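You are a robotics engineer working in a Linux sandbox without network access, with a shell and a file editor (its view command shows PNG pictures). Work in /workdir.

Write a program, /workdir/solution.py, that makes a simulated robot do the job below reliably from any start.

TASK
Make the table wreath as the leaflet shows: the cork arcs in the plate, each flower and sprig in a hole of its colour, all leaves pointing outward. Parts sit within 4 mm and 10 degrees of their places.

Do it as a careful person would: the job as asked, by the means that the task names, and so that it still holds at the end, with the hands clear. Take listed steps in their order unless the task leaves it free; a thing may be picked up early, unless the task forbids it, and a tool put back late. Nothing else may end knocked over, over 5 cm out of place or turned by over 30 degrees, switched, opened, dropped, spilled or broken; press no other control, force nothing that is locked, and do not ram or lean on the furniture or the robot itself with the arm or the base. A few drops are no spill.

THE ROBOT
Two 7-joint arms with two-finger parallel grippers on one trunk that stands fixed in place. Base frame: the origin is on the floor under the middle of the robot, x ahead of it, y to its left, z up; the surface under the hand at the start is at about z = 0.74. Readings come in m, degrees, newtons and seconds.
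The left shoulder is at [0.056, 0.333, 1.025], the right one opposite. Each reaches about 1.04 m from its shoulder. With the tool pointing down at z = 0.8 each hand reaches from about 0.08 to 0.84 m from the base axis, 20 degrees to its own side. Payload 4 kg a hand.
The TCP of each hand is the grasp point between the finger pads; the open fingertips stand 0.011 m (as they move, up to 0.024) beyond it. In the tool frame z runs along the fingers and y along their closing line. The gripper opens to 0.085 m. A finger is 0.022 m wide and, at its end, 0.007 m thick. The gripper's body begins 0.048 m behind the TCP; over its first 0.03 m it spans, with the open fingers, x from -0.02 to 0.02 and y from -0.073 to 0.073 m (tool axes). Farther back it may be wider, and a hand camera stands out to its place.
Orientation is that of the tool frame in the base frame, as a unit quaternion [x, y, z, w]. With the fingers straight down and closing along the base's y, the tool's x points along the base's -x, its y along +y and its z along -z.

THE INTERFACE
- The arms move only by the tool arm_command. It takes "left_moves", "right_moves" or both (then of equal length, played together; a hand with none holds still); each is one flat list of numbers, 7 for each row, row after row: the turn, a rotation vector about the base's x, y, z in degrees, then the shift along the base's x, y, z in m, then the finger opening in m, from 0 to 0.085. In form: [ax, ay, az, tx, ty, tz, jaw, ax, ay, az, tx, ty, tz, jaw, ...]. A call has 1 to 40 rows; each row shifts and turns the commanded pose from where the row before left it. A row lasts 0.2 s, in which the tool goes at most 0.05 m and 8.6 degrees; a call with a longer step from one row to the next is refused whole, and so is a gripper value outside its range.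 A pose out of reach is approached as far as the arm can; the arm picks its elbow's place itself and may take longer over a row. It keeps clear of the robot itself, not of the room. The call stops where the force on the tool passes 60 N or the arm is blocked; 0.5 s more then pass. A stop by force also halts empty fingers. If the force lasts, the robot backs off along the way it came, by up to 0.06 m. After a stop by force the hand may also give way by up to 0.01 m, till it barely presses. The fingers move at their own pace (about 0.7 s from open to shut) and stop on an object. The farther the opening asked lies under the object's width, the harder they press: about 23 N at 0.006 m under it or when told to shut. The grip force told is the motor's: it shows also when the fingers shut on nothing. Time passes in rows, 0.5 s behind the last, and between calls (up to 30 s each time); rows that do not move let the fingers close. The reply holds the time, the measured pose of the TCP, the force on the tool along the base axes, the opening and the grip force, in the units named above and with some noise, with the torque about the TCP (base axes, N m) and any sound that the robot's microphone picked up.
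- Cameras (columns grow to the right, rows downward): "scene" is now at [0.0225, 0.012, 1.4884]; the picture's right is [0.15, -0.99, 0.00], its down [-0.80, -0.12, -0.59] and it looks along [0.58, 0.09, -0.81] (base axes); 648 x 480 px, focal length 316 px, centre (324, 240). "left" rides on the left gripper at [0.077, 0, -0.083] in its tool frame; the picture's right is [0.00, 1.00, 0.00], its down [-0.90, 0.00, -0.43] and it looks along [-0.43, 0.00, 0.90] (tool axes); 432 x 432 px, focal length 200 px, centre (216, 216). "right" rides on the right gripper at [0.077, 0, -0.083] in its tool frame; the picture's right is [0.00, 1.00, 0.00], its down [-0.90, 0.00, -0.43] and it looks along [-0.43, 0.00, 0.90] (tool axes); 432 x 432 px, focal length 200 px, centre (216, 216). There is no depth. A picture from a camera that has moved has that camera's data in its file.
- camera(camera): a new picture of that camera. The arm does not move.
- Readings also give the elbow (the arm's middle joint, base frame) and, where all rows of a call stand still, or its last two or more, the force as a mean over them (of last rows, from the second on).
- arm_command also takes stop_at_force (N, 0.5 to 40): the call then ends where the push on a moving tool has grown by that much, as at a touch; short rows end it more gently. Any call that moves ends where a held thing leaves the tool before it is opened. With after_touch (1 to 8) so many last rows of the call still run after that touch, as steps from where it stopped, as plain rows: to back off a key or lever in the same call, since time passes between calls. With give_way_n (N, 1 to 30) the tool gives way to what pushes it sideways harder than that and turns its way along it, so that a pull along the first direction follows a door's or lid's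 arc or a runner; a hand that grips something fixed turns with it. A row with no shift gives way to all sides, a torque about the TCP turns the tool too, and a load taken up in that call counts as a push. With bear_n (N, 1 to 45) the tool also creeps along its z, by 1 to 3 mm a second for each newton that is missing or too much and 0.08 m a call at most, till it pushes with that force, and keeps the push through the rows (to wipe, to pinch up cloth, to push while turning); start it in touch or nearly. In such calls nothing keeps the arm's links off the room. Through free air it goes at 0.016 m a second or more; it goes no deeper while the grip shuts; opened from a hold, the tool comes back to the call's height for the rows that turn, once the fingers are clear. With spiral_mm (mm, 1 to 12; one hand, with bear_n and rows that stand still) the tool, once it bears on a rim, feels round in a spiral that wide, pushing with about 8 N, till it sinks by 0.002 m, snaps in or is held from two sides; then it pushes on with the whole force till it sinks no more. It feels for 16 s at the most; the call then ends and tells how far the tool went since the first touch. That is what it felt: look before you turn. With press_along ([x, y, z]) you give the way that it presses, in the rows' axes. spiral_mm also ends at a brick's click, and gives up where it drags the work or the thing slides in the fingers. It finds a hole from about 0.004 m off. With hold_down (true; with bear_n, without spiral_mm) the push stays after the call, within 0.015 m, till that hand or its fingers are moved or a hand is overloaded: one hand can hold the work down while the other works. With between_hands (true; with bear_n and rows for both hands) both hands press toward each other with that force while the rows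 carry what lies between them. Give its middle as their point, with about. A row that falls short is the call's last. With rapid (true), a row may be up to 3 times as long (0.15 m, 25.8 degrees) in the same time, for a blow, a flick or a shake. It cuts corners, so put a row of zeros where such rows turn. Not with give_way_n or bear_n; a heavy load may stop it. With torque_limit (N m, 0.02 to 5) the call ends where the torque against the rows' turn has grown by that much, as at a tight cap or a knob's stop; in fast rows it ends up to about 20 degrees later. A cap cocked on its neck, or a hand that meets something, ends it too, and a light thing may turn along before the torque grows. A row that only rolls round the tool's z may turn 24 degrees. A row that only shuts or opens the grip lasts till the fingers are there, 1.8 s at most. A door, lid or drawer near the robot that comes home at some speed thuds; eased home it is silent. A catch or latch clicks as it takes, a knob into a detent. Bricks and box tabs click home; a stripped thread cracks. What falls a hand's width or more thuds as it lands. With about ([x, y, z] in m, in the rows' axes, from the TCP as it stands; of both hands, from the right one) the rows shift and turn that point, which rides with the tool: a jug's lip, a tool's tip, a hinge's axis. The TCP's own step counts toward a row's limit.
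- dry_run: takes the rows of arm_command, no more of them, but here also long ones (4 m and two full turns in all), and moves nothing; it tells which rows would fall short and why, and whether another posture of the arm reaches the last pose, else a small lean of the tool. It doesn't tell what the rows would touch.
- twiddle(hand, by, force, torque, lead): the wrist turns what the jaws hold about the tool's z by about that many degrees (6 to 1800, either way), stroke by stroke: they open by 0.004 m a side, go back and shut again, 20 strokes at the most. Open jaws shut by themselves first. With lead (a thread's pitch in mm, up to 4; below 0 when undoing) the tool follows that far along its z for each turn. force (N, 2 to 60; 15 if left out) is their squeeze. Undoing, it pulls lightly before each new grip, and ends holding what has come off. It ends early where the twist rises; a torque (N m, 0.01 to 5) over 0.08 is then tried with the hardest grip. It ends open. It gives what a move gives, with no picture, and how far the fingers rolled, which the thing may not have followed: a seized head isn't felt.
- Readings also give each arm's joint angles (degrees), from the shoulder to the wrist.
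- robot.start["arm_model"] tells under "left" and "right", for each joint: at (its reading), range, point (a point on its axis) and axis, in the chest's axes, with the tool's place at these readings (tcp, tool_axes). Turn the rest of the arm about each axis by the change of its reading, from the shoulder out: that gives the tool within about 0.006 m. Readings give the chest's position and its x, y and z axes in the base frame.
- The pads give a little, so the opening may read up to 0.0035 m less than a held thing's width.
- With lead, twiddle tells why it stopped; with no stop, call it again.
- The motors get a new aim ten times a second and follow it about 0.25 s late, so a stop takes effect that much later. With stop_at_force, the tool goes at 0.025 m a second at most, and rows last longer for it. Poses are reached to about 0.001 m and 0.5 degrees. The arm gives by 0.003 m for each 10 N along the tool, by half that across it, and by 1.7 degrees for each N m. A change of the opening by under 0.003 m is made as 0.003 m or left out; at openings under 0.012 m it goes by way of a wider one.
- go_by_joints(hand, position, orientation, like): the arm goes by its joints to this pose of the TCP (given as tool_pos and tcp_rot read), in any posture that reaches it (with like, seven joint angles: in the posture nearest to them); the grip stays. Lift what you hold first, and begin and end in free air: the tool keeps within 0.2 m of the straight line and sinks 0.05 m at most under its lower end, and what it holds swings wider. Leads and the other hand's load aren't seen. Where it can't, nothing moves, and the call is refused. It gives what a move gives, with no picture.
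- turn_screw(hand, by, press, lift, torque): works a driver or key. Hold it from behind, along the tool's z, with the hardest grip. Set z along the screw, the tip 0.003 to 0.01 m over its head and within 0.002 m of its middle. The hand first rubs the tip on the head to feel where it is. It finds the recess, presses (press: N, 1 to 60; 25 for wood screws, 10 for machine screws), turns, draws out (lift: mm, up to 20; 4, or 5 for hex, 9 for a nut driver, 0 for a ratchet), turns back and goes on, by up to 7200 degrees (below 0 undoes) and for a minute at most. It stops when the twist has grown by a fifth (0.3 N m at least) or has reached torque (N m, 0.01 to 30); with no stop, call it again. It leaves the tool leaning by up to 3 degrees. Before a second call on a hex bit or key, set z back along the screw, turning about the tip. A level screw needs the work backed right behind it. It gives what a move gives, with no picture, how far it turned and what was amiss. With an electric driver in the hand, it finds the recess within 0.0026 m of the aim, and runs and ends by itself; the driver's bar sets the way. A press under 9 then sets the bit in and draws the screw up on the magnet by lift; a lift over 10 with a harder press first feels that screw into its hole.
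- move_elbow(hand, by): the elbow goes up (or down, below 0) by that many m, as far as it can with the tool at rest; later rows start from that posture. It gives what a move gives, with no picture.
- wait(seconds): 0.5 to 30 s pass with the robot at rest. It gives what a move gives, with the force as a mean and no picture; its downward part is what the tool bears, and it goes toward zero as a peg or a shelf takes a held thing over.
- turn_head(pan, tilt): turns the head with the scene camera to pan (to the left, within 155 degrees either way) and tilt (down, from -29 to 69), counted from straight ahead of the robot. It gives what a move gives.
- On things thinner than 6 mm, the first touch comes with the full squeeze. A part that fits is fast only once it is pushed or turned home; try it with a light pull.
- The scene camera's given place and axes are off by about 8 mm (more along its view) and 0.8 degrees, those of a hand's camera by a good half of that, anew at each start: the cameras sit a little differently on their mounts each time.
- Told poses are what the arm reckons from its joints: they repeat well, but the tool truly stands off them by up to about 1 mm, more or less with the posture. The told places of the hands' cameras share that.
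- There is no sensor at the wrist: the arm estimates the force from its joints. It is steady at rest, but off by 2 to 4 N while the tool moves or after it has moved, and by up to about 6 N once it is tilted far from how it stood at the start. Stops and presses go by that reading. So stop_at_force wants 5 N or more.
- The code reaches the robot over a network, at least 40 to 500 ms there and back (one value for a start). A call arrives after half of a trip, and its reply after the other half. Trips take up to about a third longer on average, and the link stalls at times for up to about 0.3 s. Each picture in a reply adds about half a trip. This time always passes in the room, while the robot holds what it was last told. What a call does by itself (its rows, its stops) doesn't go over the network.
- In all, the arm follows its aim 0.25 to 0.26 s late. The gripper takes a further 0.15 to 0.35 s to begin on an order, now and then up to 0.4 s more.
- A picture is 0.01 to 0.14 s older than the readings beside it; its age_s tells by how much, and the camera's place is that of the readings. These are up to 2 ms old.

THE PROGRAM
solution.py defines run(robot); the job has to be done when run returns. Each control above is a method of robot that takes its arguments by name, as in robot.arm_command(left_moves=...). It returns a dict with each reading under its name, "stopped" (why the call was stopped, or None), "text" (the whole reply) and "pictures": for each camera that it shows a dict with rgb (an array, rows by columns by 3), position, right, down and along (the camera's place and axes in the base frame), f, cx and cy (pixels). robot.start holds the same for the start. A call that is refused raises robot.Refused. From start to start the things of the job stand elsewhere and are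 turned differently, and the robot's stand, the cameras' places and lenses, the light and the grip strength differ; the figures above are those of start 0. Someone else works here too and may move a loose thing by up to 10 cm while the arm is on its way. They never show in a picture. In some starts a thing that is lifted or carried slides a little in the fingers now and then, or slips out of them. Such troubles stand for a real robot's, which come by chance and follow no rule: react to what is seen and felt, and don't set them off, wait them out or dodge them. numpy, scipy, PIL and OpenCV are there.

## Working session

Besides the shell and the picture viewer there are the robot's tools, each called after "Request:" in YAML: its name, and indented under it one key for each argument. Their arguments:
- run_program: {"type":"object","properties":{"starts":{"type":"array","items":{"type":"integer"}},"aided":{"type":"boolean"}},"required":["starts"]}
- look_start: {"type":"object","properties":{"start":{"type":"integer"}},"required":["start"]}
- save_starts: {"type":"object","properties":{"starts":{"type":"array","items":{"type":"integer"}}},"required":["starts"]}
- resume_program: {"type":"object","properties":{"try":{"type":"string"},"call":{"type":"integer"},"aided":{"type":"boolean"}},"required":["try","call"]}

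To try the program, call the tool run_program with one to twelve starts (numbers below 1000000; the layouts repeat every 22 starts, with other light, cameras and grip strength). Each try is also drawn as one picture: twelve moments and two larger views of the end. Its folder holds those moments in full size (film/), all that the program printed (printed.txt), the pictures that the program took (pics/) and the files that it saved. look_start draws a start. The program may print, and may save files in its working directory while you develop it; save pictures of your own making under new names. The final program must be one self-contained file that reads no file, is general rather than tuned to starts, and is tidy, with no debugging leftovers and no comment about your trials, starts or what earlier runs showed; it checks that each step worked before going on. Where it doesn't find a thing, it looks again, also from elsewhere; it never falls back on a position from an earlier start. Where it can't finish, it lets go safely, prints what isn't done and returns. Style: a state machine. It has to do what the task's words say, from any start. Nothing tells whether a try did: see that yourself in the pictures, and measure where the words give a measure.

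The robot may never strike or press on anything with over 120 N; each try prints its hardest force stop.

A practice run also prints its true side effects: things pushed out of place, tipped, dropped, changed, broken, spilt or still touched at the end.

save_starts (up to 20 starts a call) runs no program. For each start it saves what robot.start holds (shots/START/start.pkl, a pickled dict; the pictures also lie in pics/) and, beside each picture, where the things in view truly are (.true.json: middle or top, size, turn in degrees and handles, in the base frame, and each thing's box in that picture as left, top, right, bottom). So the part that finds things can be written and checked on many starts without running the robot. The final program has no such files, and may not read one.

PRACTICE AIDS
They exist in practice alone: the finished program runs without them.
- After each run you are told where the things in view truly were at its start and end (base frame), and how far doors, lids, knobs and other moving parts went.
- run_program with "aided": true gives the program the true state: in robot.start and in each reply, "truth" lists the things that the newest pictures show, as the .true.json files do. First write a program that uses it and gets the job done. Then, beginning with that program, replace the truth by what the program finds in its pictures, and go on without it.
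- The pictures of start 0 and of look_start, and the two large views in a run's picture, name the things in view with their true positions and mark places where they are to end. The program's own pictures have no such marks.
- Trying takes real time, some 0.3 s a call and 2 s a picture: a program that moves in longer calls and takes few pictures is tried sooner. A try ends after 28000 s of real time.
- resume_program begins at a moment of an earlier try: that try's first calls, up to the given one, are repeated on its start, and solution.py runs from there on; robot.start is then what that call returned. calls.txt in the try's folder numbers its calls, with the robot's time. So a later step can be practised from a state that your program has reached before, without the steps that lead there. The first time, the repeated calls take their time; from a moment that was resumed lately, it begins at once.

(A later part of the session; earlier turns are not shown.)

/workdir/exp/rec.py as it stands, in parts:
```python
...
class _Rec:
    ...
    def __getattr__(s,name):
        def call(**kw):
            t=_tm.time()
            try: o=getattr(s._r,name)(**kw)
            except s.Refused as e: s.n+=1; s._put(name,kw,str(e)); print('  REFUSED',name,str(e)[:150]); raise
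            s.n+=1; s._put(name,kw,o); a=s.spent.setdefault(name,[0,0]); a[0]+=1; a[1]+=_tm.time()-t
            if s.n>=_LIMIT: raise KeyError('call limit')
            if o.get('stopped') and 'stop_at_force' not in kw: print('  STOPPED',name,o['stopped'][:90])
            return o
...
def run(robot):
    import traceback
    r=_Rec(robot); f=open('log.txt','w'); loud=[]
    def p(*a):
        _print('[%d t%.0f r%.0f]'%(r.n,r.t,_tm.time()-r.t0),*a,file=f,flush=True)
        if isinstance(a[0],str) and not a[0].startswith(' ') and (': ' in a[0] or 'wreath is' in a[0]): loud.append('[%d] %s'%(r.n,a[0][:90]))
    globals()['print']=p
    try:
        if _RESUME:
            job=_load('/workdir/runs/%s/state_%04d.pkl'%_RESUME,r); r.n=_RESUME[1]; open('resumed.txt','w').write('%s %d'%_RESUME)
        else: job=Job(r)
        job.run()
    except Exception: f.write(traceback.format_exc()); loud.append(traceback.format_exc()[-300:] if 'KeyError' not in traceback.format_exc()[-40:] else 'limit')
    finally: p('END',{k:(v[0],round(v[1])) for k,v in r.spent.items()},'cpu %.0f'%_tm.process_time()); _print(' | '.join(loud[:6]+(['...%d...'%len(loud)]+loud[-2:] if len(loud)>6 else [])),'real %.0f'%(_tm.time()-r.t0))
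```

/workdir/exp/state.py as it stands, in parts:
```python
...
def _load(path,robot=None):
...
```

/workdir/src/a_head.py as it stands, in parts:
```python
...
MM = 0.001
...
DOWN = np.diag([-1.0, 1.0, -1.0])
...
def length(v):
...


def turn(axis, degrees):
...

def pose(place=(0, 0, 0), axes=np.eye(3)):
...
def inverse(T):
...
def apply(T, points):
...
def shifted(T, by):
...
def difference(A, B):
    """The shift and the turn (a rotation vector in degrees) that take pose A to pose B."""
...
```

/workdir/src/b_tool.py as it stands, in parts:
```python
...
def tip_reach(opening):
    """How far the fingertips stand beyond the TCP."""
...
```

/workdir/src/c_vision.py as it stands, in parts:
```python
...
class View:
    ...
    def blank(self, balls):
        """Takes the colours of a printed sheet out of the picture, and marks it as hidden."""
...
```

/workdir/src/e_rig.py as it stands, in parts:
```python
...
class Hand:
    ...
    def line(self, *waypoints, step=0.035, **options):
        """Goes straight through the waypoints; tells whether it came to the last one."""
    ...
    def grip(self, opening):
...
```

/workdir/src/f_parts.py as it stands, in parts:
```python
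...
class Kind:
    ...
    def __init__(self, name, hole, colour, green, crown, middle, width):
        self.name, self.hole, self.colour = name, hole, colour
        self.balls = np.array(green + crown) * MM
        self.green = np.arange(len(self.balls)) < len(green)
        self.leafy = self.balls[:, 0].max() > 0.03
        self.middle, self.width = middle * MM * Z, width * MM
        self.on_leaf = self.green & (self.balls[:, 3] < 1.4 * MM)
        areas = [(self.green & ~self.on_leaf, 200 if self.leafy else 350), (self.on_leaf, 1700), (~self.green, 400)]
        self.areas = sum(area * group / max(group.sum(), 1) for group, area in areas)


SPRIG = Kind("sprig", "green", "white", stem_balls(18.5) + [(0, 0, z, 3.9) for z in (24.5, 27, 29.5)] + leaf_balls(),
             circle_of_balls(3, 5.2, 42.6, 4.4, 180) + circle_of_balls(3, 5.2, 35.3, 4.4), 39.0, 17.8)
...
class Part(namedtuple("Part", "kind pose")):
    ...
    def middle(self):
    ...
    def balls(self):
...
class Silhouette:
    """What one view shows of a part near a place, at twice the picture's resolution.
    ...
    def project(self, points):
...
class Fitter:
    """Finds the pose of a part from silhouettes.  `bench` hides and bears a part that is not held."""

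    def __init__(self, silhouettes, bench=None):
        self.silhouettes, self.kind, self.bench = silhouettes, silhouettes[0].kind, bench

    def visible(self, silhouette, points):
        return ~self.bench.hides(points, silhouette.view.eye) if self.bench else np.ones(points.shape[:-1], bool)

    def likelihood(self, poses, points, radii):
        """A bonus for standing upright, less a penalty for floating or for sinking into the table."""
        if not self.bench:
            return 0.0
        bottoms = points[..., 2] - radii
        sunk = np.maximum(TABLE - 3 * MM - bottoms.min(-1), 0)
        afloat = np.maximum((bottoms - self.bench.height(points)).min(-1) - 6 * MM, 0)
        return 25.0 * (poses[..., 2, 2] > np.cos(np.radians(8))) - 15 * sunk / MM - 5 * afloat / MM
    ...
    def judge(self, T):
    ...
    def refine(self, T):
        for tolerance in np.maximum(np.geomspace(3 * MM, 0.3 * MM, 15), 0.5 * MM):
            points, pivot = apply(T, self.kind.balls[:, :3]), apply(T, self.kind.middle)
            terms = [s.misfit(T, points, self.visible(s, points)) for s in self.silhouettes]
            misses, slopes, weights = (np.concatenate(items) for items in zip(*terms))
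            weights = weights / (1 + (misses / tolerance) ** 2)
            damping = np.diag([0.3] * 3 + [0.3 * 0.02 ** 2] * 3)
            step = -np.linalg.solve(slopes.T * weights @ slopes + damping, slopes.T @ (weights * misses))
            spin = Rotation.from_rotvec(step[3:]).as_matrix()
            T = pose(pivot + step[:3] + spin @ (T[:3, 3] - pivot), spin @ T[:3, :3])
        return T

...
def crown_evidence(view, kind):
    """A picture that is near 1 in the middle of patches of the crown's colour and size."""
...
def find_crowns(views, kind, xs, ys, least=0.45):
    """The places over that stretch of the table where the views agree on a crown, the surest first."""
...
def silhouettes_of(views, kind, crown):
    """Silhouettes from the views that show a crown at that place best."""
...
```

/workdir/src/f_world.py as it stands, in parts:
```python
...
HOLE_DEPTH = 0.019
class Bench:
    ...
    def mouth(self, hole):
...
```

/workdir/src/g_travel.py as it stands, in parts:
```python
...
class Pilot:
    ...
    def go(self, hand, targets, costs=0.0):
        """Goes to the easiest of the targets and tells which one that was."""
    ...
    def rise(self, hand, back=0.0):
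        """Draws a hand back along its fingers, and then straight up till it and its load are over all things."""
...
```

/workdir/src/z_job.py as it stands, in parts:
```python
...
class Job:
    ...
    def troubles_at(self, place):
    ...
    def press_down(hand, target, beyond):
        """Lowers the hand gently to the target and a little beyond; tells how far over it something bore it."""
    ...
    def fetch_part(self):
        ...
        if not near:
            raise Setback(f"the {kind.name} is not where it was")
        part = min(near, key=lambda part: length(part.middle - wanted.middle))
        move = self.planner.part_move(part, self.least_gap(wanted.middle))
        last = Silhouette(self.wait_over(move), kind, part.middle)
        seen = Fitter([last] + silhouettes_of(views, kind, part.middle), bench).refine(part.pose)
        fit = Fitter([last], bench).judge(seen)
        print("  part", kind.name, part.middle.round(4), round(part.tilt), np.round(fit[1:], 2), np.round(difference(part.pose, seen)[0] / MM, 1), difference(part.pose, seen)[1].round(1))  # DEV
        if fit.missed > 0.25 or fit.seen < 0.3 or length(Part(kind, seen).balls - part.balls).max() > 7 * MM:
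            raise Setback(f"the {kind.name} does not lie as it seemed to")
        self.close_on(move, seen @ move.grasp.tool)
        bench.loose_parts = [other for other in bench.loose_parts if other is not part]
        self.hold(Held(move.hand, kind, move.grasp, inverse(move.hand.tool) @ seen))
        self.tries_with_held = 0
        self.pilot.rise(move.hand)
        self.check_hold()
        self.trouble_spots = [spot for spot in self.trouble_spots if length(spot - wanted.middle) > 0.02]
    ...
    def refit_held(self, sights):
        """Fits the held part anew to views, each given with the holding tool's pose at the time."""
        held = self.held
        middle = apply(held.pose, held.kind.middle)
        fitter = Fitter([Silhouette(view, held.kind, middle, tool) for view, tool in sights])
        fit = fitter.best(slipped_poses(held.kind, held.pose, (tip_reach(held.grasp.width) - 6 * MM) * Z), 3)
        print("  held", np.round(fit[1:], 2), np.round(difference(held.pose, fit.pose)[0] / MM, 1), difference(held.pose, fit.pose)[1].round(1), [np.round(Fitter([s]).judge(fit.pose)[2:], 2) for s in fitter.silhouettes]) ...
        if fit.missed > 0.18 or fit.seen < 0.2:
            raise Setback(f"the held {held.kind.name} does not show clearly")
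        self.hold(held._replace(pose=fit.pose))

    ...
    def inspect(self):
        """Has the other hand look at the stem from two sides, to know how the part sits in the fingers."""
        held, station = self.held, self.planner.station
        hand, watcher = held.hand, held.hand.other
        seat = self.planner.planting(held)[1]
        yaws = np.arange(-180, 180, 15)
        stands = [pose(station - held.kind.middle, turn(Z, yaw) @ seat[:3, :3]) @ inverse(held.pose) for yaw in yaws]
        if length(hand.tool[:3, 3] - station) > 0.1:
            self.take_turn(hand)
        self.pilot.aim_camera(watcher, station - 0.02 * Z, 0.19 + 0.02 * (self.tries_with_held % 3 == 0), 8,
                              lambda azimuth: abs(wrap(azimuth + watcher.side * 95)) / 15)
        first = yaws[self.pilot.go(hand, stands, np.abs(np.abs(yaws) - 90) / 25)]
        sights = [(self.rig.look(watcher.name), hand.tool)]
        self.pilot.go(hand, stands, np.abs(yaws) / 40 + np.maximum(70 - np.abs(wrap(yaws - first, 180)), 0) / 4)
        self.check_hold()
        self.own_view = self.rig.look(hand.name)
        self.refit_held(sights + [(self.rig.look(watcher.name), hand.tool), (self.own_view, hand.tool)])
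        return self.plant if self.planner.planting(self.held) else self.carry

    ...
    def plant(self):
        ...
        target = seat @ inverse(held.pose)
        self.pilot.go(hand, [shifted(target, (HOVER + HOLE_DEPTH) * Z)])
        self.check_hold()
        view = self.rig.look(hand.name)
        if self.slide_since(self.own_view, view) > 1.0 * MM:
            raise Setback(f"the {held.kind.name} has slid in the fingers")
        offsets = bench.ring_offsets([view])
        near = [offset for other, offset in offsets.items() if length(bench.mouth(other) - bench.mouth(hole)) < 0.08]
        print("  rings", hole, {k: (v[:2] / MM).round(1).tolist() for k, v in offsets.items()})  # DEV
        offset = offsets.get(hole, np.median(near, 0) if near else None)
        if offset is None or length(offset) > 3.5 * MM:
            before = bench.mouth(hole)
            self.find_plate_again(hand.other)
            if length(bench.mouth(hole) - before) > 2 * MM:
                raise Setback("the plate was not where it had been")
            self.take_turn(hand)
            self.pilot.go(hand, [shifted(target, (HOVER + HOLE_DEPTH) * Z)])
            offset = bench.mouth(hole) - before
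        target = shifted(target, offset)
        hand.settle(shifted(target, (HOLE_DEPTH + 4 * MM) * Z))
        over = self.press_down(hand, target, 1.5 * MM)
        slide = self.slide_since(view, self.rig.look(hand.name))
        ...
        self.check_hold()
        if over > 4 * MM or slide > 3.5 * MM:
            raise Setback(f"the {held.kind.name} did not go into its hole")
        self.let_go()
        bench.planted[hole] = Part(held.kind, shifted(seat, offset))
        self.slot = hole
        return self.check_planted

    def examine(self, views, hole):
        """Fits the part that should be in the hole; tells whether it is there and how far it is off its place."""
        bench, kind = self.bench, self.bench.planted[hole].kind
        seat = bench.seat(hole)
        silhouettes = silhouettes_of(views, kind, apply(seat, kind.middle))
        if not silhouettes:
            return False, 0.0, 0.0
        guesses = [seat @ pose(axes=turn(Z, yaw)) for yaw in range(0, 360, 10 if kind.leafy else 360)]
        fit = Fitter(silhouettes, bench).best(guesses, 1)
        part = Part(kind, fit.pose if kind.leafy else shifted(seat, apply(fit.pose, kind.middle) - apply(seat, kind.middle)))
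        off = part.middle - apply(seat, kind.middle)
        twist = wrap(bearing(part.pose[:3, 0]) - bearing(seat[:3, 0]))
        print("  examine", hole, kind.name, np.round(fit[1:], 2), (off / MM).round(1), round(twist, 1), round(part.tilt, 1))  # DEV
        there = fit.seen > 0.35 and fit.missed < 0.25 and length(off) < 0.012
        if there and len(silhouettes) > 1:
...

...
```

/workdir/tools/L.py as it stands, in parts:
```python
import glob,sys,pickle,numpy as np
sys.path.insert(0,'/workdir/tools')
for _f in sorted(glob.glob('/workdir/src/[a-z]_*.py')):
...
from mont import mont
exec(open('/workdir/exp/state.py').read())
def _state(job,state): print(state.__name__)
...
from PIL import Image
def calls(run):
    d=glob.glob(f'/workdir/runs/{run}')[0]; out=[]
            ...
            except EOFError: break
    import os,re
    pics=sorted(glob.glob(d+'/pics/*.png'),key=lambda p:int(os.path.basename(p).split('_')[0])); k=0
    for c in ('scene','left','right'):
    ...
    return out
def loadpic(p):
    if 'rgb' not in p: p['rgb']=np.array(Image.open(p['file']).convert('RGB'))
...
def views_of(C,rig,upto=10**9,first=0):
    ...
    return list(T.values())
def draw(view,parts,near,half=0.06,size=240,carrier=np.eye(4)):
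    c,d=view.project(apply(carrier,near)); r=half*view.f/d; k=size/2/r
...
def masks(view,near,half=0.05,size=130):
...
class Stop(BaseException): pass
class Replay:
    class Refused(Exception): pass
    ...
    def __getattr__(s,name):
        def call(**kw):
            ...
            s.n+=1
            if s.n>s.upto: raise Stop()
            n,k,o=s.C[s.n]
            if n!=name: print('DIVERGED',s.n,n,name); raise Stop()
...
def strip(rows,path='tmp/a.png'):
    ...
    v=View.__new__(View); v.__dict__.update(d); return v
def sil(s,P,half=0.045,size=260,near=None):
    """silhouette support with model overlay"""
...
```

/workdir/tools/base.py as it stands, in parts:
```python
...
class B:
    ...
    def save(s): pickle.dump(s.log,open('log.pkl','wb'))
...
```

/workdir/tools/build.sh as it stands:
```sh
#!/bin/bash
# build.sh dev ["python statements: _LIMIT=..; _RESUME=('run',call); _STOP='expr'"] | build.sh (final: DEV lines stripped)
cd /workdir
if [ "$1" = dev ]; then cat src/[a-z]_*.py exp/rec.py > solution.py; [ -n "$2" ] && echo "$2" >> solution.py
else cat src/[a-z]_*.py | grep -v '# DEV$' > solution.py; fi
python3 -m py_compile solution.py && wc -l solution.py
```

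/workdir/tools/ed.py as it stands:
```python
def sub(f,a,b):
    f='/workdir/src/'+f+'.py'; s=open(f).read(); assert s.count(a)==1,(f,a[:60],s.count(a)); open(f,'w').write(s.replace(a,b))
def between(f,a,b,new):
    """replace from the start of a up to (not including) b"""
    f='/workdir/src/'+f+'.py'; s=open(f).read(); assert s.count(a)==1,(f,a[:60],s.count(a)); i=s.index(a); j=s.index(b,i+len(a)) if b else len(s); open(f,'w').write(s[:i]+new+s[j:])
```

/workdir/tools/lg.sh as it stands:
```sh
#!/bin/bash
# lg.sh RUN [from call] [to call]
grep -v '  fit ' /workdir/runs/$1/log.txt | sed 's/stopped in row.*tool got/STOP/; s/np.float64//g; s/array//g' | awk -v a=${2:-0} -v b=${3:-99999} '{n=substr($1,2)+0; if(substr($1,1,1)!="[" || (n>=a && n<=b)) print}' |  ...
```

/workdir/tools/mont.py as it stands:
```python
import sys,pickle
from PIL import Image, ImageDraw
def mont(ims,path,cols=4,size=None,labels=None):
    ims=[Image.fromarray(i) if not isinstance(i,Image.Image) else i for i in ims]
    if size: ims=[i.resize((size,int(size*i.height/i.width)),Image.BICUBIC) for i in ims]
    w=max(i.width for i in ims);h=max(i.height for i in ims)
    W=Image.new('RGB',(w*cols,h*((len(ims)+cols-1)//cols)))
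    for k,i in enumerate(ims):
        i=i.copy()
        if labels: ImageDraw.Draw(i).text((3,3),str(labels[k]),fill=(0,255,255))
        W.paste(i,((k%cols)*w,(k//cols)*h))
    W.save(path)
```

View /workdir/tmp/a.png

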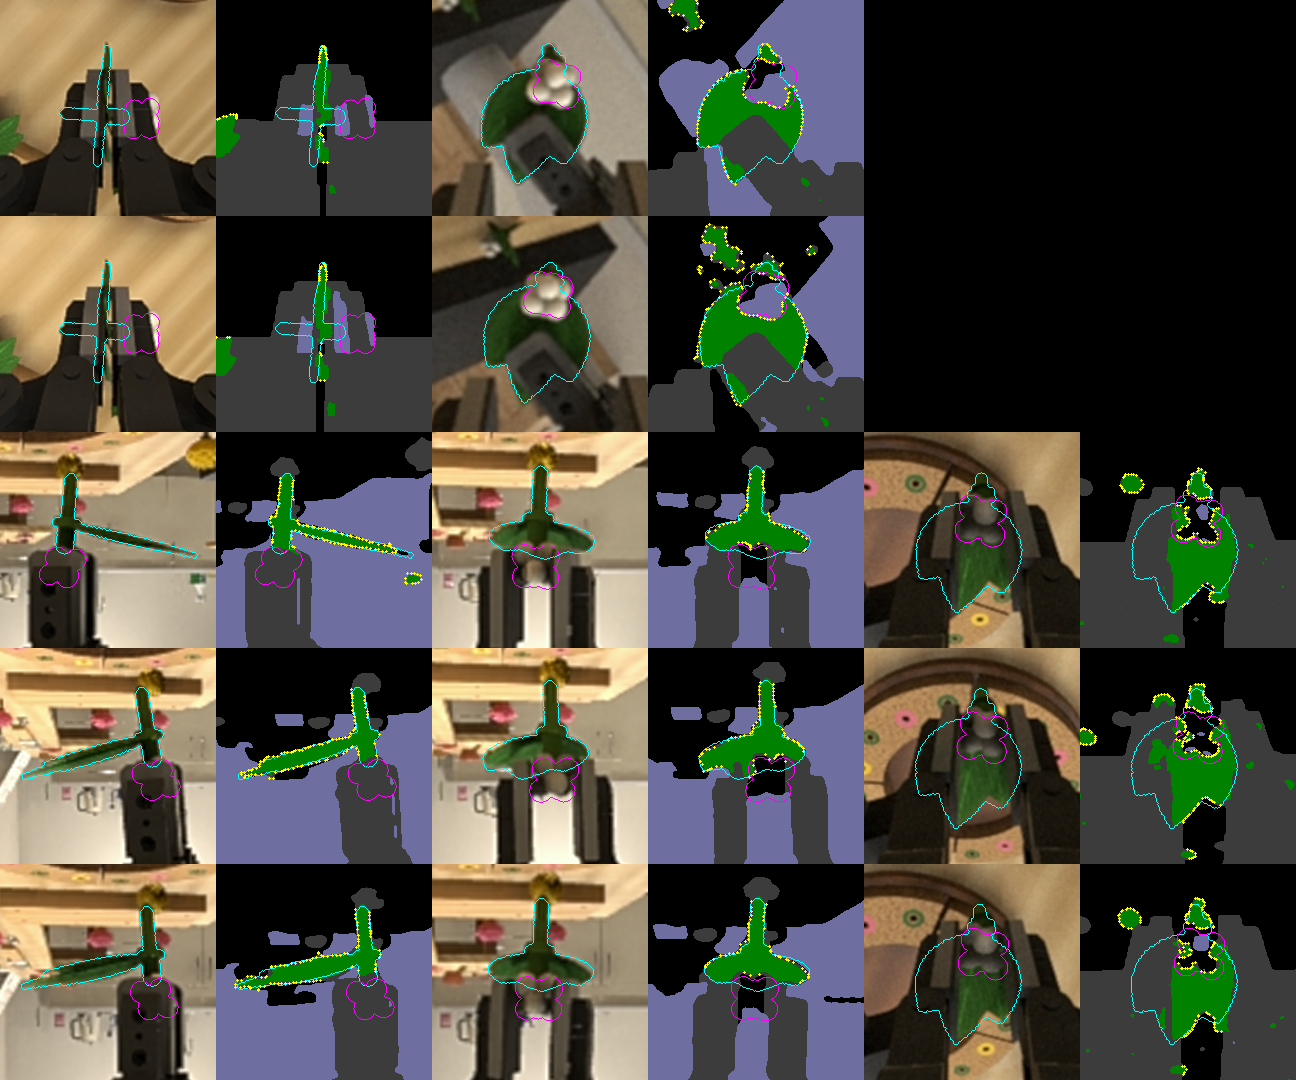

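```bash
cd /workdir; cat > tmp/p.py <<'E'
import sys; sys.path.insert(0,'/workdir/tools')
from ed import *
sub('f_parts','''    """Finds the pose of a part from silhouettes.  `bench` hides and bears a part that is not held."""

    def __init__(self, silhouettes, bench=None):
        self.silhouettes, self.kind, self.bench = silhouettes, silhouettes[0].kind, bench
''','''    """Finds the pose of a part from silhouettes.

    `bench` hides and bears a part that is not held; `pinched` are the points of a held one that lie between the pads.
    """

    def __init__(self, silhouettes, bench=None, pinched=np.zeros((0, 3))):
        self.silhouettes, self.kind, self.bench, self.pinched = silhouettes, silhouettes[0].kind, bench, pinched
''')
sub('f_parts','''            weights = weights / (1 + (misses / tolerance) ** 2)
''','''            weights = weights / (1 + (misses / tolerance) ** 2)
            for point in apply(T, self.pinched):
                misses, weights = np.append(misses, point[1]), np.append(weights, 15.0)
                slopes = np.vstack([slopes, np.append(Y, np.cross(point - pivot, Y))])
''')
sub('f_parts','''        self.middle, self.width = middle * MM * Z, width * MM
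''','''        self.middle, self.width, self.height = middle * MM * Z, width * MM, self.balls[:, 2:].sum(1).max()
        self.pinched = {"crown": [self.middle], "stem": [2 * MM * Z, 14 * MM * Z],
                        "leaf": MM * np.array([(15, 0, 23.4), (40, -15, 26.8), (40, 15, 26.8)])}
''')
sub('z_job','''        fitter = Fitter([Silhouette(view, held.kind, middle, tool) for view, tool in sights])
''','''        fitter = Fitter([Silhouette(view, held.kind, middle, tool) for view, tool in sights],
                        pinched=held.kind.pinched[held.grasp.family])
''')
sub('z_job','''        if fit.missed > 0.18 or fit.seen < 0.2:''','''        _show("held", fitter.silhouettes, fit.pose)  # DEV
        if fit.missed > 0.18 or fit.seen < 0.2:''')
sub('z_job','''        if fit.missed > 0.25 or fit.seen < 0.3 or''','''        _show("part", [last] + silhouettes_of(views, kind, part.middle), seen)  # DEV
        if fit.missed > 0.25 or fit.seen < 0.3 or''')
sub('z_job','''        there = fit.seen > 0.35''','''        _show("exam%d%d" % hole, silhouettes, fit.pose)  # DEV
        there = fit.seen > 0.35''')
sub('z_job','''        held, station = self.held, self.planner.station
''','''        held, station = self.held, self.planner.station + 0.04 * Z
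''')
sub('z_job','''station - 0.02 * Z, 0.19 + 0.02 * (self.tries_with_held % 3 == 0), 8,''','''station - 0.02 * Z, 0.18 + 0.02 * (self.tries_with_held % 3 == 0), 0,''')
sub('z_job','''        if over > 4 * MM or slide > 3.5 * MM:''','''        if over > 12 * MM or slide > 3.5 * MM:''')
sub('z_job','''        self.slot = hole
        return self.check_planted
''','''        self.slot = hole
        if over > 1.5 * MM:
            self.tamp(hand, hole)
        return self.check_planted

    def tamp(self, hand, hole):
        """Presses a part home with the shut fingers."""
        top = self.bench.mouth(hole) + (self.bench.planted[hole].kind.height - HOLE_DEPTH + tip_reach(0)) * Z
        targets = [pose(top, turn(Z, yaw) @ DOWN) for yaw in range(0, 360, 30)]
        hand.grip(0)
        target = targets[self.pilot.go(hand, [shifted(T, 0.03 * Z) for T in targets])]
        hand.line(shifted(target, 0.016 * Z))
        over = self.press_down(hand, target, 3 * MM)
        print("  tamped", round(over / MM, 1))  # DEV
        self.pilot.rise(hand)
''')
E
python3 tmp/p.py
python3 - <<'E'
s=open('/workdir/tools/L.py').read()
i=s.index('def draw('); j=s.index('import os\nif os.path'); d=s[i:j]; s=s[:i]+s[j:]
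i=s.index('def sil('); d+=s[i:]; s=s[:i]
d+='''def _show(tag,sils,P):
    from PIL import Image
    k=sils[0].kind; near=apply(P,[0.018*k.leafy,0,0.026]); row=[]
    for s in sils: row+=[draw(s.view,[Part(k,P)],near,0.045,160,s.view.pose@inverse(s.camera)),sil(s,P,size=160)]
    if _N[0]: Image.fromarray(np.hstack(row)).save('show_%04d_%s.png'%(_N[0].n,tag))
_N=[None]
'''
open('/workdir/exp/state.py','a').write(d); open('/workdir/tools/L.py','w').write(s)
r=open('/workdir/exp/rec.py').read().replace("r=_Rec(robot);","r=_N[0]=_Rec(robot);"); open('/workdir/exp/rec.py','w').write(r)
E
cat > tools/shows.py <<'E'
import sys,glob,numpy as np,cv2
from PIL import Image
run,pat=sys.argv[1:3]; a,b=(map(int,sys.argv[3:5]) if len(sys.argv)>4 else (0,99999))
fs=[f for f in sorted(glob.glob(f'/workdir/runs/{run}/show_*{pat}*.png')) if a<=int(f.split('show_')[1][:4])<=b][:16]
rows=[];cur=[]
for f in fs:
    im=np.array(Image.open(f)); cv2.putText(im,f.split('show_')[1][:-4],(2,12),0,0.45,(255,255,0),1)
    if sum(x.shape[1] for x in cur)+im.shape[1]>1300: rows.append(cur); cur=[]
    cur.append(im)
rows=[np.hstack(r) for r in rows+[cur] if r][:9]; w=max(r.shape[1] for r in rows)
Image.fromarray(np.vstack([np.pad(r,((0,2),(0,w-r.shape[1]),(0,0))) for r in rows])).save('/workdir/tmp/a.png')
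E
sed -i 's/print("  rings", hole, {k: (v\[:2\] \/ MM).round(1).tolist() for k, v in offsets.items()})/print("  rings", hole, len(offsets), len(near), None if hole not in offsets else (offsets[hole][:2] \/ MM).round(1), near and (np.median(near, 0)[:2] \/ MM).round(1))/' src/z_job.py
python3 - <<'E'
import sys; sys.path.insert(0,'/workdir/tools')
from ed import *
sub('z_job','''print("  held", np.round(fit[1:], 2), np.round(difference(held.pose, fit.pose)[0] / MM, 1), difference(held.pose, fit.pose)[1].round(1), [np.round(Fitter([s]).judge(fit.pose)[2:], 2) for s in fitter.silhouettes])''','''print("  held", np.round(fit[2:4], 2), "mid", np.round(apply(fit.pose, held.kind.middle) / MM, 1), "moved", np.round((apply(fit.pose, held.kind.middle) - middle) / MM, 1), difference(held.pose, fit.pose)[1].round(1))''')
E
tools/build.sh dev "_LIMIT=420; _RESUME=('011_start0',138)"; python3 tmp/t2.py | tail -1
```

```text
2223 solution.py
215 [467.09   0.44   0.08 583.34] [-2.9 -0.1 55.5] [ 0.4  1.1 16.6] [ 0.084  0.03  -0.996] [-0.97  -0.225 -0.089] 0.12 0.23
```

Request:
resume_program:
  try: "011_start0"
  call: 138
  aided: true

```text
start 0: the program ran to its end; ended at 884 s after 282 calls; force stops 0; side effects: wr sprig is still touched; picture: runs/012_start0/film.png
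truly, at the start (base frame, m): wreath plate middle [0.475, 0.125, 0.748], turned -90.0 degrees; cork arc middle [0.352, 0.307, 0.752], turned 3.0 degrees; cork arc middle [0.534, 0.328, 0.752], turned 5.0 degrees; cork arc middle [0.367, -0.073, 0.752], turned -1.0 degrees; cork arc middle [0.572, -0.075, 0.752], turned 174.0 degrees; paper rose middle [0.35, 0.57, 0.765], turned -159.0 degrees; paper buttercup middle [0.294, 0.186, 0.765], turned -125.0 degrees; paper buttercup middle [0.666, 0.192, 0.765], turned -14.0 degrees; paper rose middle [0.624, 0.588, 0.765], turned 127.0 degrees; paper buttercup middle [0.673, 0.422, 0.765], turned -81.0 degrees; paper rose middle [0.448, 0.566, 0.765], turned 152.0 degrees; paper rose middle [0.748, 0.498, 0.765], turned -18.0 degrees; paper buttercup middle [0.402, 0.362, 0.758], turned 173.0 degrees; leaf sprig middle [0.307, -0.179, 0.762], turned 43.0 degrees; leaf sprig middle [0.308, 0.058, 0.761], turned 62.0 degrees; leaf sprig middle [0.43, -0.171, 0.768], turned 90.0 degrees
truly, at the end (base frame, m): wreath plate middle [0.475, 0.125, 0.748], turned -90.0 degrees; cork arc middle [0.414, 0.184, 0.76], turned 45.0 degrees; cork arc middle [0.535, 0.184, 0.76], turned -45.0 degrees; cork arc middle [0.414, 0.066, 0.76], turned 135.0 degrees; cork arc middle [0.534, 0.065, 0.76], turned -135.0 degrees; paper rose middle [0.35, 0.57, 0.765], turned -159.0 degrees; paper buttercup middle [0.294, 0.186, 0.765], turned -125.0 degrees; paper rose middle [0.624, 0.588, 0.765], turned 127.0 degrees; paper buttercup middle [0.673, 0.422, 0.765], turned -81.0 degrees; paper rose middle [0.448, 0.566, 0.765], turned 152.0 degrees; paper rose middle [0.748, 0.498, 0.765], turned -18.0 degrees; paper buttercup middle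 [0.402, 0.362, 0.758], turned 173.0 degrees; leaf sprig middle [0.307, -0.179, 0.762], turned 43.0 degrees; leaf sprig middle [0.594, 0.15, 0.845], turned 13.0 degrees; leaf sprig middle [0.407, 0.024, 0.776], turned -124.0 degrees; leaf sprig middle [0.516, -0.295, 0.755], turned -147.0 degrees
[142] fetch_part: the sprig is not where it was | [258] fetch_part: the sprig is not where it was | [262] fetch_part: the sprig is not where it was | [266] fetch_part: no way to take the sprig | [321] fetch_part: no way to take the sprig | [334] fetch_part: the fingers did not get round the crown | ...8... | [350] fetch_part: the thing has left the fingers | limit real 434
```

```bash
cd /workdir; W=170 tools/lg.sh 012_start0 | grep -v 'shift\|File\|^  '; python3 tools/shows.py 012_start0 '' 138 260
```

```text
[138 t274 r0] fetch_part
[142 t282 r4] fetch_part: the sprig is not where it was
[142 t282 r4] fetch_part
[146 t290 r15]   pick left crown 0 0.7 access [0.] [ 37.  62. -33.  47.  27.  73.  44.]
[150 t307 r23]   part sprig [ 0.5048 -0.1917  0.787 ] 6 [1458.42    0.72    0.03 1184.4 ] [-0.7 -0.4 -0.4] [-0.1  0.3 -0.6]
[155 t314 r26]   gripped crown 0.0172 [ 0.1 -0.1 -0. ]
[156 t316 r27] inspect
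[165 t335 r42]   held [0.42 0.13] mid [ 1.3  0.1 16.9] moved [1.3 0.2 0.3] [ 1.4 -2.7  1.7]
[165 t335 r42] plant
[170 t348 r52]   rings (1, 0) 12 5 [-0.3  0.1] [-0.4  0.2]
[176 t355 r58]   over 1.3 STOP slide 0.0 lateral [-0.4  0.5 -1.3]
[178 t358 r60] check_planted
[180 t360 r62]   examine (1, 0) sprig [1283.64    0.67    0.05 1157.67] [ 1.1 -1.2 -2.8] 2.8 4.7
[180 t360 r62] fetch_part
[185 t370 r71]   pick right crown -15 4.1 access [2.8] [ -0.  44. -38.  91.  26.  72. -30.]
[188 t382 r77]   part sprig [ 0.4297 -0.1922  0.7866] 4 [1341.17    0.8     0.07 1301.95] [ 0.2 -0.6  0.5] [-1.  -0.3 -0. ]
[192 t388 r81]   gripped crown 0.0176 [ 0.3  0.1 -0.3]
[193 t390 r83] inspect
[197 t401 r92]   REFUSED go_by_joints it found no way there; nothing moved
[201 t413 r103]   held [0.64 0.1 ] mid [-0.6 -0.1 17.8] moved [-1.  0.  1.] [ 0.9  1.  -0. ]
[201 t413 r103] plant
[204 t421 r109]   rings (2, 2) 13 4 [-0.8 -0.7] [-0.9 -0.7]
[207 t426 r115]   over 1.0 STOP slide 0.0 lateral [ 0.  -0.1 -1. ]
[209 t429 r117] check_planted
[211 t431 r119]   examine (2, 2) sprig [1620.99    0.87    0.02 1320.01] [ 0.3 -1.6 -1.2] 2.9 3.7
[211 t431 r119] fetch_part
[216 t445 r127]   pick right leaf 50 5.5 access [0.] [   8.   64.  -26.   37.   22.   86. -103.]
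[219 t450 r131]   part sprig [ 0.6609 -0.133   0.749 ] 80 [295.35   0.61   0.14 224.64] [ 0.  -0.  -0.3] [-0.5  0.1 -0.1]
[223 t456 r134]   gripped leaf 0.0035 [0.1 0.3 0. ]
[224 t458 r135] hand_over
[224 t458 r138]   handover crown 0 0.8 0.2 [ -2.  25. -46. 115.  29.  27.  80.] [ -8.  62. -33.  66. -30.  82. -23.]
[229 t476 r152]   held [0.45 0.05] mid [-24.4  17.2  36.2] moved [-2.1 -0.4 -0.3] [ 0.5 -2.3  0.8]
[234 t482 r157]   gripped crown 0.0172 [ 0.3  0.4 -0.1]
[236 t486 r160] inspect
[243 t506 r175]   held [0.36 0.11] mid [-1.3 -0.1 16.6] moved [-1.2  0.2  0.1] [0.2 0.7 1.1]
[243 t506 r175] plant
[246 t512 r181]   rings (0, 2) 10 4 [ 0.3 -0.2] [ 0.3 -0.2]
[249 t517 r188]   over 0.9 STOP slide 0.0 lateral [-0.5 -0.1 -0.9]
[251 t520 r191] check_planted
[253 t522 r192]   examine (0, 2) sprig [1515.04    0.73    0.01 1128.64] [ 1.3 -0.2  0.5] 1.3 2.4
[253 t522 r192] fetch_part
[258 t533 r200] fetch_part: the sprig is not where it was
[258 t533 r200] fetch_part
[262 t540 r206] fetch_part: the sprig is not where it was
[262 t540 r206] fetch_part
[266 t549 r214] fetch_part: no way to take the sprig
[266 t549 r214] fetch_part
[270 t559 r222]   pick right leaf 50 4.8 access [0.] [-23.  25. -29. 121.  11.  41.  45.]
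[273 t567 r227]   part sprig [ 0.3724 -0.2775  0.7491] 80 [436.11   0.68   0.11 299.96] [-0.2  0.  -0.8] [-0.8  1.3  0.1]
[278 t574 r231]   gripped leaf 0.0035 [0.1 0.3 0.3]
[279 t576 r233] hand_over
[279 t576 r235]   handover crown 0 0.8 0.3 [-18.  44. -37.  98. -25.  54.  -6.] [ -6.  40. -29.  91. -33.  56. -30.]
[284 t588 r246]   held [0.53 0.08] mid [ 23.7 -17.4  33.8] moved [ 1.1  0.1 -2.4] [0.7 3.7 0.2]
[289 t595 r252]   gripped crown 0.0176 [-0.1  0.4 -0. ]
[291 t598 r255] inspect
[294 t604 r260]   REFUSED go_by_joints it found no way there; nothing moved
[299 t616 r273]   held [0.39 0.1 ] mid [-0.2 -0.1 16.8] moved [-0.4  0.5  0.6] [0.3 0.3 0.1]
[299 t616 r274] plant
[302 t623 r281]   rings (1, 2) 8 4 [-1.  -0.4] [-1.  -0.4]
[308 t630 r289]   over 1.1 STOP slide 0.0 lateral [ 0.1 -0.2 -1.1]
[310 t633 r291] check_planted
[312 t635 r293]   examine (1, 2) sprig [1461.7     0.71    0.02 1166.87] [ 0.2 -1.3 -4.5] 2.4 6.4
[312 t635 r293] fetch_part
[321 t654 r305] fetch_part: no way to take the sprig
[321 t654 r305] fetch_part
[328 t669 r316]   pick right crown 30 9.9 access [6.8] [-10.  33. -42. 129. 101.  41. -22.]
[331 t678 r320]   part sprig [ 0.55   -0.2729  0.7651] 51 [1795.1     0.82    0.01 1472.28] [0.1 0.1 0. ] [0.  0.1 0.1]
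[334 t683 r322] fetch_part: the fingers did not get round the crown
[334 t683 r322] fetch_part
[342 t700 r329]   pick right leaf 75 5.9 access [1.] [-31.  48. -26.  85. -10.  64.  32.]
[345 t712 r333]   part sprig [ 0.554  -0.2724  0.7619] 57 [697.85   0.76   0.06 465.32] [0.1 0.3 0.1] [0.  0.  0.3]
[349 t718 r336]   gripped leaf 0.0035 [ 0.2 -0.  -1. ]
[350 t720 r337]   STOPPED arm_command stopped in row 6 (right hand): the held thing left the tool; the commanded pose is now the
[350 t720 r337] fetch_part: the thing has left the fingers
[351 t722 r337] survey
[383 t785 r382]   survey [0.4738 0.1245] 0.22031123282067527 0 2 [3, 4, 4]
[383 t785 r382] fetch_part
[390 t814 r394]   pick right leaf 50 4.9 access [0.] [ 36.  42. -42.  95.  38.  60. -46.]
[393 t824 r397]   part sprig [0.3116 0.0315 0.7494] 79 [306.39   0.61   0.14 205.83] [ 0.1  0.  -0.1] [ 0.1 -0.2 -0.1]
[397 t830 r400]   gripped leaf 0.0035 [ 0.3  0.  -0.1]
[398 t832 r401] hand_over
[398 t832 r404]   handover crown 0 0.9 0.3 [ -3.  25. -46. 115.  28.  27.  80.] [ -7.  63. -33.  66. -30.  82. -23.]
[403 t848 r415]   held [0.46 0.05] mid [-23.7  17.2  36.7] moved [-1.9 -0.3 -0. ] [-0.  -0.9  0.5]
[407 t854 r418]   gripped crown 0.0172 [ 0.1 -0.4 -0. ]
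[409 t858 r420] inspect
[417 t878 r431]   held [0.36 0.13] mid [-1.2 -0.3 16.4] moved [-1.2 -0.5 -0.5] [0.3 0.9 2. ]
[417 t878 r431] plant
Traceback (most recent call last):
KeyError: 'call limit'
[420 t884 r434] END {'go_by_joints': (96, 202), 'camera': (84, 46), 'arm_command': (100, 122)} cpu 68
```

View /workdir/tmp/a.png

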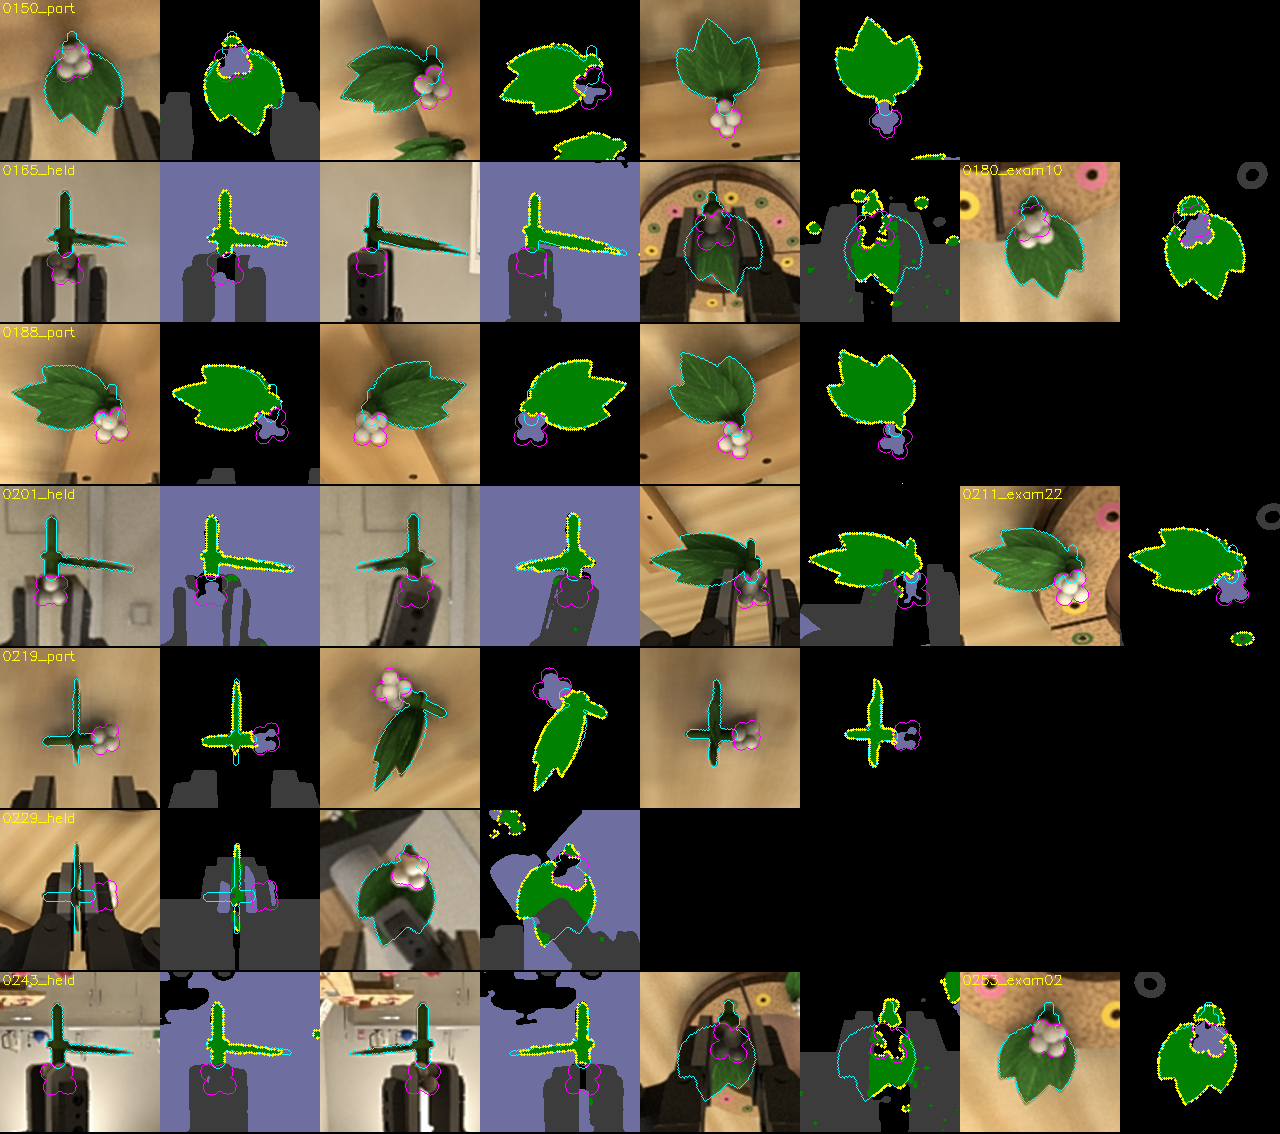

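```bash
cd /workdir; grep '  fit ' runs/012_start0/log.txt | awk '{n=substr($1,2)+0; if(n==142||n==258||n==262||n==266||n==321) print}' | cut -c1-140; ls runs/012_start0/pics | head -5; head -3 runs/012_start0/calls.txt; wc -l runs/012_start0/calls.txt
```

```text
[266 t549 r213]   fit sprig [ 0.548 -0.273  0.765] [1414.01    0.79    0.03 1142.98] 52
[266 t549 r213]   fit sprig [ 0.558 -0.285  0.749] [1375.91    0.79    0.04 1121.74] 52
[266 t549 r213]   fit sprig [ 0.564 -0.268  0.789] [646.47   0.65   0.18 750.31] 82
[266 t549 r214]   fit sprig [ 0.54  -0.255  0.797] [640.71   0.67   0.16 734.46] 80
[266 t549 r214]   fit sprig [ 0.576 -0.265  0.803] [277.93   0.64   0.2  496.93] 106
[321 t654 r305]   fit sprig [ 0.55  -0.271  0.766] [882.6    0.73   0.07 749.85] 52
167_right.json
167_right.png
169_right.json
169_right.png
171_right.json
1 4.0 s go_by_joints
2 7.5 s go_by_joints
3 7.6 s camera
418 runs/012_start0/calls.txt
```

```bash
cd /workdir; ls runs/012_start0/pics/*.png | wc -l; ls runs/012_start0/pics/*.png | xargs -n1 basename | tr '\n' ' ' | cut -c1-400; echo; ls runs/011_start0/pics/*.png | wc -l; ls runs/011_start0/pics/*.png | xargs -n1 basename | tr '\n' ' ' | cut -c1-200; sed -n '136,144p' runs/012_start0/calls.txt; ls runs/012_start0 | head -30 | tr '\n' ' '
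```

```text
85
167_right.png 169_right.png 171_right.png 173_right.png 176_right.png 181_left.png 194_right.png 196_left.png 197_right.png 203_left.png 209_left.png 213_left.png 217_right.png 219_right.png 222_right.png 231_left.png 236_right.png 237_left.png 240_right.png 243_right.png 247_right.png 250_right.png 253_right.png 256_right.png 266_right.png 267_left.png 279_right.png 281_left.png 282_right.png 286

125
000_left.png 000_right.png 000_scene.png 004_scene.png 006_left.png 009_left.png 011_left.png 014_left.png 016_left.png 019_left.png 021_left.png 025_right.png 028_right.png 030_right.png 033_right.pn
136 269.1 s go_by_joints
137 274.0 s go_by_joints
138 274.1 s camera
139 277.4 s go_by_joints
140 277.5 s camera
141 282.4 s go_by_joints
142 282.5 s camera
143 285.2 s go_by_joints
144 285.3 s camera
calls.pkl calls.txt film film.png log.txt pics printed.txt resumed.txt show_0150_part.png show_0165_held.png show_0180_exam10.png show_0188_part.png show_0201_held.png show_0211_exam22.png show_0219_part.png show_0229_held.png show_0243_held.png show_0253_exam02.png show_0273_part.png show_0284_held.png show_0299_held.png show_0312_exam12.png show_0331_part.png show_0345_part.png show_0393_part.png show_0403_held.png show_0417_held.png solution.py state_0138.pkl state_0142.pkl 
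```

```bash
cd /workdir; sed -i 's/except s.Refused as e: s.n+=1; s._put/except s.Refused as e: s._put/' exp/rec.py
python3 - <<'E'
s=open('/workdir/tools/L.py').read()
i=s.index('def calls(run)'); j=s.index('def loadpic')
s=s[:i]+'''class Calls(list): pass
def calls(run):
    """list indexed by call number; .refused[n] = refusals that came before call n+1"""
    d=glob.glob(f'/workdir/runs/{run}')[0]; out=Calls(); out.refused={}
    import os
    base=int(open(d+'/resumed.txt').read().split()[1]) if os.path.exists(d+'/resumed.txt') else 0
    out+=[('none',{},{})]*base
    with open(d+'/calls.pkl','rb') as f:
        while True:
            try: e=pickle.load(f)
            except (EOFError,pickle.UnpicklingError): break
            if isinstance(e[2],dict) or run in ('012_start0',): out.append(e)
            else: out.refused.setdefault(len(out)-1,[]).append(e)
    pics=sorted(glob.glob(d+'/pics/*.png'),key=lambda p:int(os.path.basename(p).split('_')[0]))
    for c in ('scene','left','right'):
        if not base and c in out[0][2].get('pictures',{}): out[0][2]['pictures'][c]['rgb']=np.array(Image.open(f'{d}/pics/000_{c}.png').convert('RGB'))
    want=[p for n,kw,o in out[base+1:] if isinstance(o,dict) for p in o.get('pictures',{}).values()]
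    for p,f in zip(want,pics[len(pics)-len(want):]): p['file']=f
    return out
'''+s[j:]
s=s.replace('''            s.n+=1
            if s.n>s.upto: raise Stop()''','''            pend=s.C.refused.get(s.n)
            if pend and pend[0][0]==name: raise s.Refused(pend.pop(0)[2])
            s.n+=1
            if s.n>s.upto: raise Stop()''')
s+='''
def state(run,n):
    fs=sorted(glob.glob(f'/workdir/runs/{run}/state_*.pkl')); f=[f for f in fs if int(f[-8:-4])<=n][-1]; return _load(f),int(f[-8:-4])
def views_at(run,a,b,C=None):
    """job at the state before call a, and the views of calls a..b"""
    j,k=state(run,a); C=C or calls(run); vs=views_of(C,j.rig,b+1,a)
    for v in vs: v.blank(j.bench.leaflet)
    return j,vs
'''
open('/workdir/tools/L.py','w').write(s)
E
cat > tmp/t1.py <<'E'
import sys; sys.path.insert(0,'tools')
from L import *
rows=[]; C=calls('012_start0')
for a,b in ((139,142),(254,258),(259,262)):
    j,vs=views_at('012_start0',a,b,C)
    w=min([p for p in j.bench.loose_parts if p.kind is SPRIG],key=lambda p:j.troubles_at(p.middle)+length(p.middle-j.bench.plate[:3,3]))
    rows.append([x for v in vs for x in masks(v,w.centre,0.06,210)+[np.dstack([(255*cv2.resize(crown_evidence(v,SPRIG),(210,210))).astype(np.uint8)]*3)]])
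    xs,ys=(np.arange(w.middle[k]-0.06,w.middle[k]+0.06,0.004) for k in (0,1))
    print(w.middle,[find_crowns(vs,SPRIG,xs,ys,l) for l in (0.35,0.2)])
    for v in vs:
        px=v.project(w.middle)[0].round().astype(int); print(v.rgb[px[1]-6:px[1]+7:3,px[0]-6:px[0]+7:3].round().astype(int).reshape(-1,3).tolist())
strip(rows)
E
python3 tmp/t1.py
```

```text
[0.3116 0.0326 0.7484] [[array([0.3144, 0.036 , 0.7585]), array([0.3389, 0.0517, 0.7956])], [array([0.3144, 0.036 , 0.7585]), array([0.3389, 0.0517, 0.7956]), array([0.301 , 0.0284, 0.748 ])]]
[[61, 50, 34], [115, 103, 83], [144, 129, 107], [151, 134, 110], [129, 112, 86], [74, 63, 47], [125, 114, 95], [151, 139, 118], [148, 133, 112], [117, 102, 80], [128, 114, 91], [108, 94, 73], [90, 80, 62], [101, 88, 66], [93, 77, 56], [141, 127, 106], [120, 106, 86], [109, 97, 77], [135, 121, 97], [141, 124, 98], [136, 124, 105], [127, 116, 98], [129, 118, 98], [159, 146, 121], [157, 141, 114]]
[[40, 67, 21], [40, 67, 20], [60, 93, 39], [44, 76, 24], [43, 71, 24], [43, 72, 24], [42, 70, 21], [47, 77, 25], [61, 97, 38], [42, 74, 20], [45, 75, 25], [42, 73, 22], [45, 77, 24], [46, 78, 24], [62, 97, 39], [41, 73, 21], [44, 76, 24], [45, 76, 25], [44, 75, 24], [41, 71, 19], [52, 76, 24], [49, 79, 28], [51, 84, 30], [46, 77, 25], [51, 82, 28]]
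[ 0.4531 -0.206   0.7567] [[], []]
[[176, 133, 80], [175, 131, 79], [170, 126, 75], [170, 126, 76], [166, 121, 71], [175, 130, 79], [170, 127, 77], [165, 121, 71], [162, 118, 70], [159, 115, 67], [172, 129, 78], [166, 123, 73], [162, 119, 70], [157, 113, 65], [155, 111, 64], [172, 129, 78], [167, 124, 74], [162, 118, 70], [158, 113, 65], [153, 110, 63], [179, 134, 81], [178, 132, 80], [169, 123, 73], [163, 118, 69], [159, 114, 65]]
[[193, 148, 89], [195, 149, 90], [196, 150, 91], [196, 150, 91], [195, 150, 92], [189, 143, 87], [193, 146, 89], [192, 146, 87], [193, 146, 87], [195, 150, 91], [182, 135, 78], [185, 140, 82], [188, 142, 84], [190, 144, 85], [192, 146, 87], [176, 128, 72], [180, 133, 75], [182, 135, 77], [184, 137, 79], [187, 141, 82], [176, 128, 71], [177, 129, 72], [175, 127, 71], [178, 131, 74], [181, 134, 76]]
[ 0.2814 -0.1793  0.7471] [[array([ 0.2851, -0.1756,  0.7564]), array([ 0.2974, -0.1452,  0.8004]), array([ 0.2914, -0.1593,  0.7798])], [array([ 0.2851, -0.1756,  0.7564]), array([ 0.2974, -0.1452,  0.8004]), array([ 0.2914, -0.1593,  0.7798]), array([ 0.2814, -0.1913,  0.748 ])]]
[[91, 74, 48], [156, 143, 120], [157, 145, 121], [125, 114, 93], [78, 65, 45], [96, 81, 60], [143, 130, 110], [143, 132, 113], [113, 104, 85], [68, 58, 39], [139, 123, 98], [126, 110, 82], [100, 87, 64], [126, 116, 94], [138, 126, 103], [163, 147, 119], [148, 134, 106], [108, 95, 71], [149, 138, 116], [158, 145, 122], [170, 155, 127], [155, 143, 117], [115, 104, 81], [125, 115, 96], [142, 133, 112]]
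[[25, 39, 8], [25, 39, 8], [26, 42, 8], [29, 46, 10], [22, 37, 8], [25, 41, 7], [30, 47, 11], [27, 45, 8], [23, 39, 6], [23, 39, 7], [30, 49, 10], [27, 46, 7], [25, 41, 7], [25, 40, 8], [24, 40, 8], [27, 47, 7], [26, 43, 7], [26, 42, 9], [25, 42, 8], [25, 41, 8], [28, 46, 10], [30, 48, 12], [25, 41, 7], [27, 44, 9], [27, 44, 10]]
```

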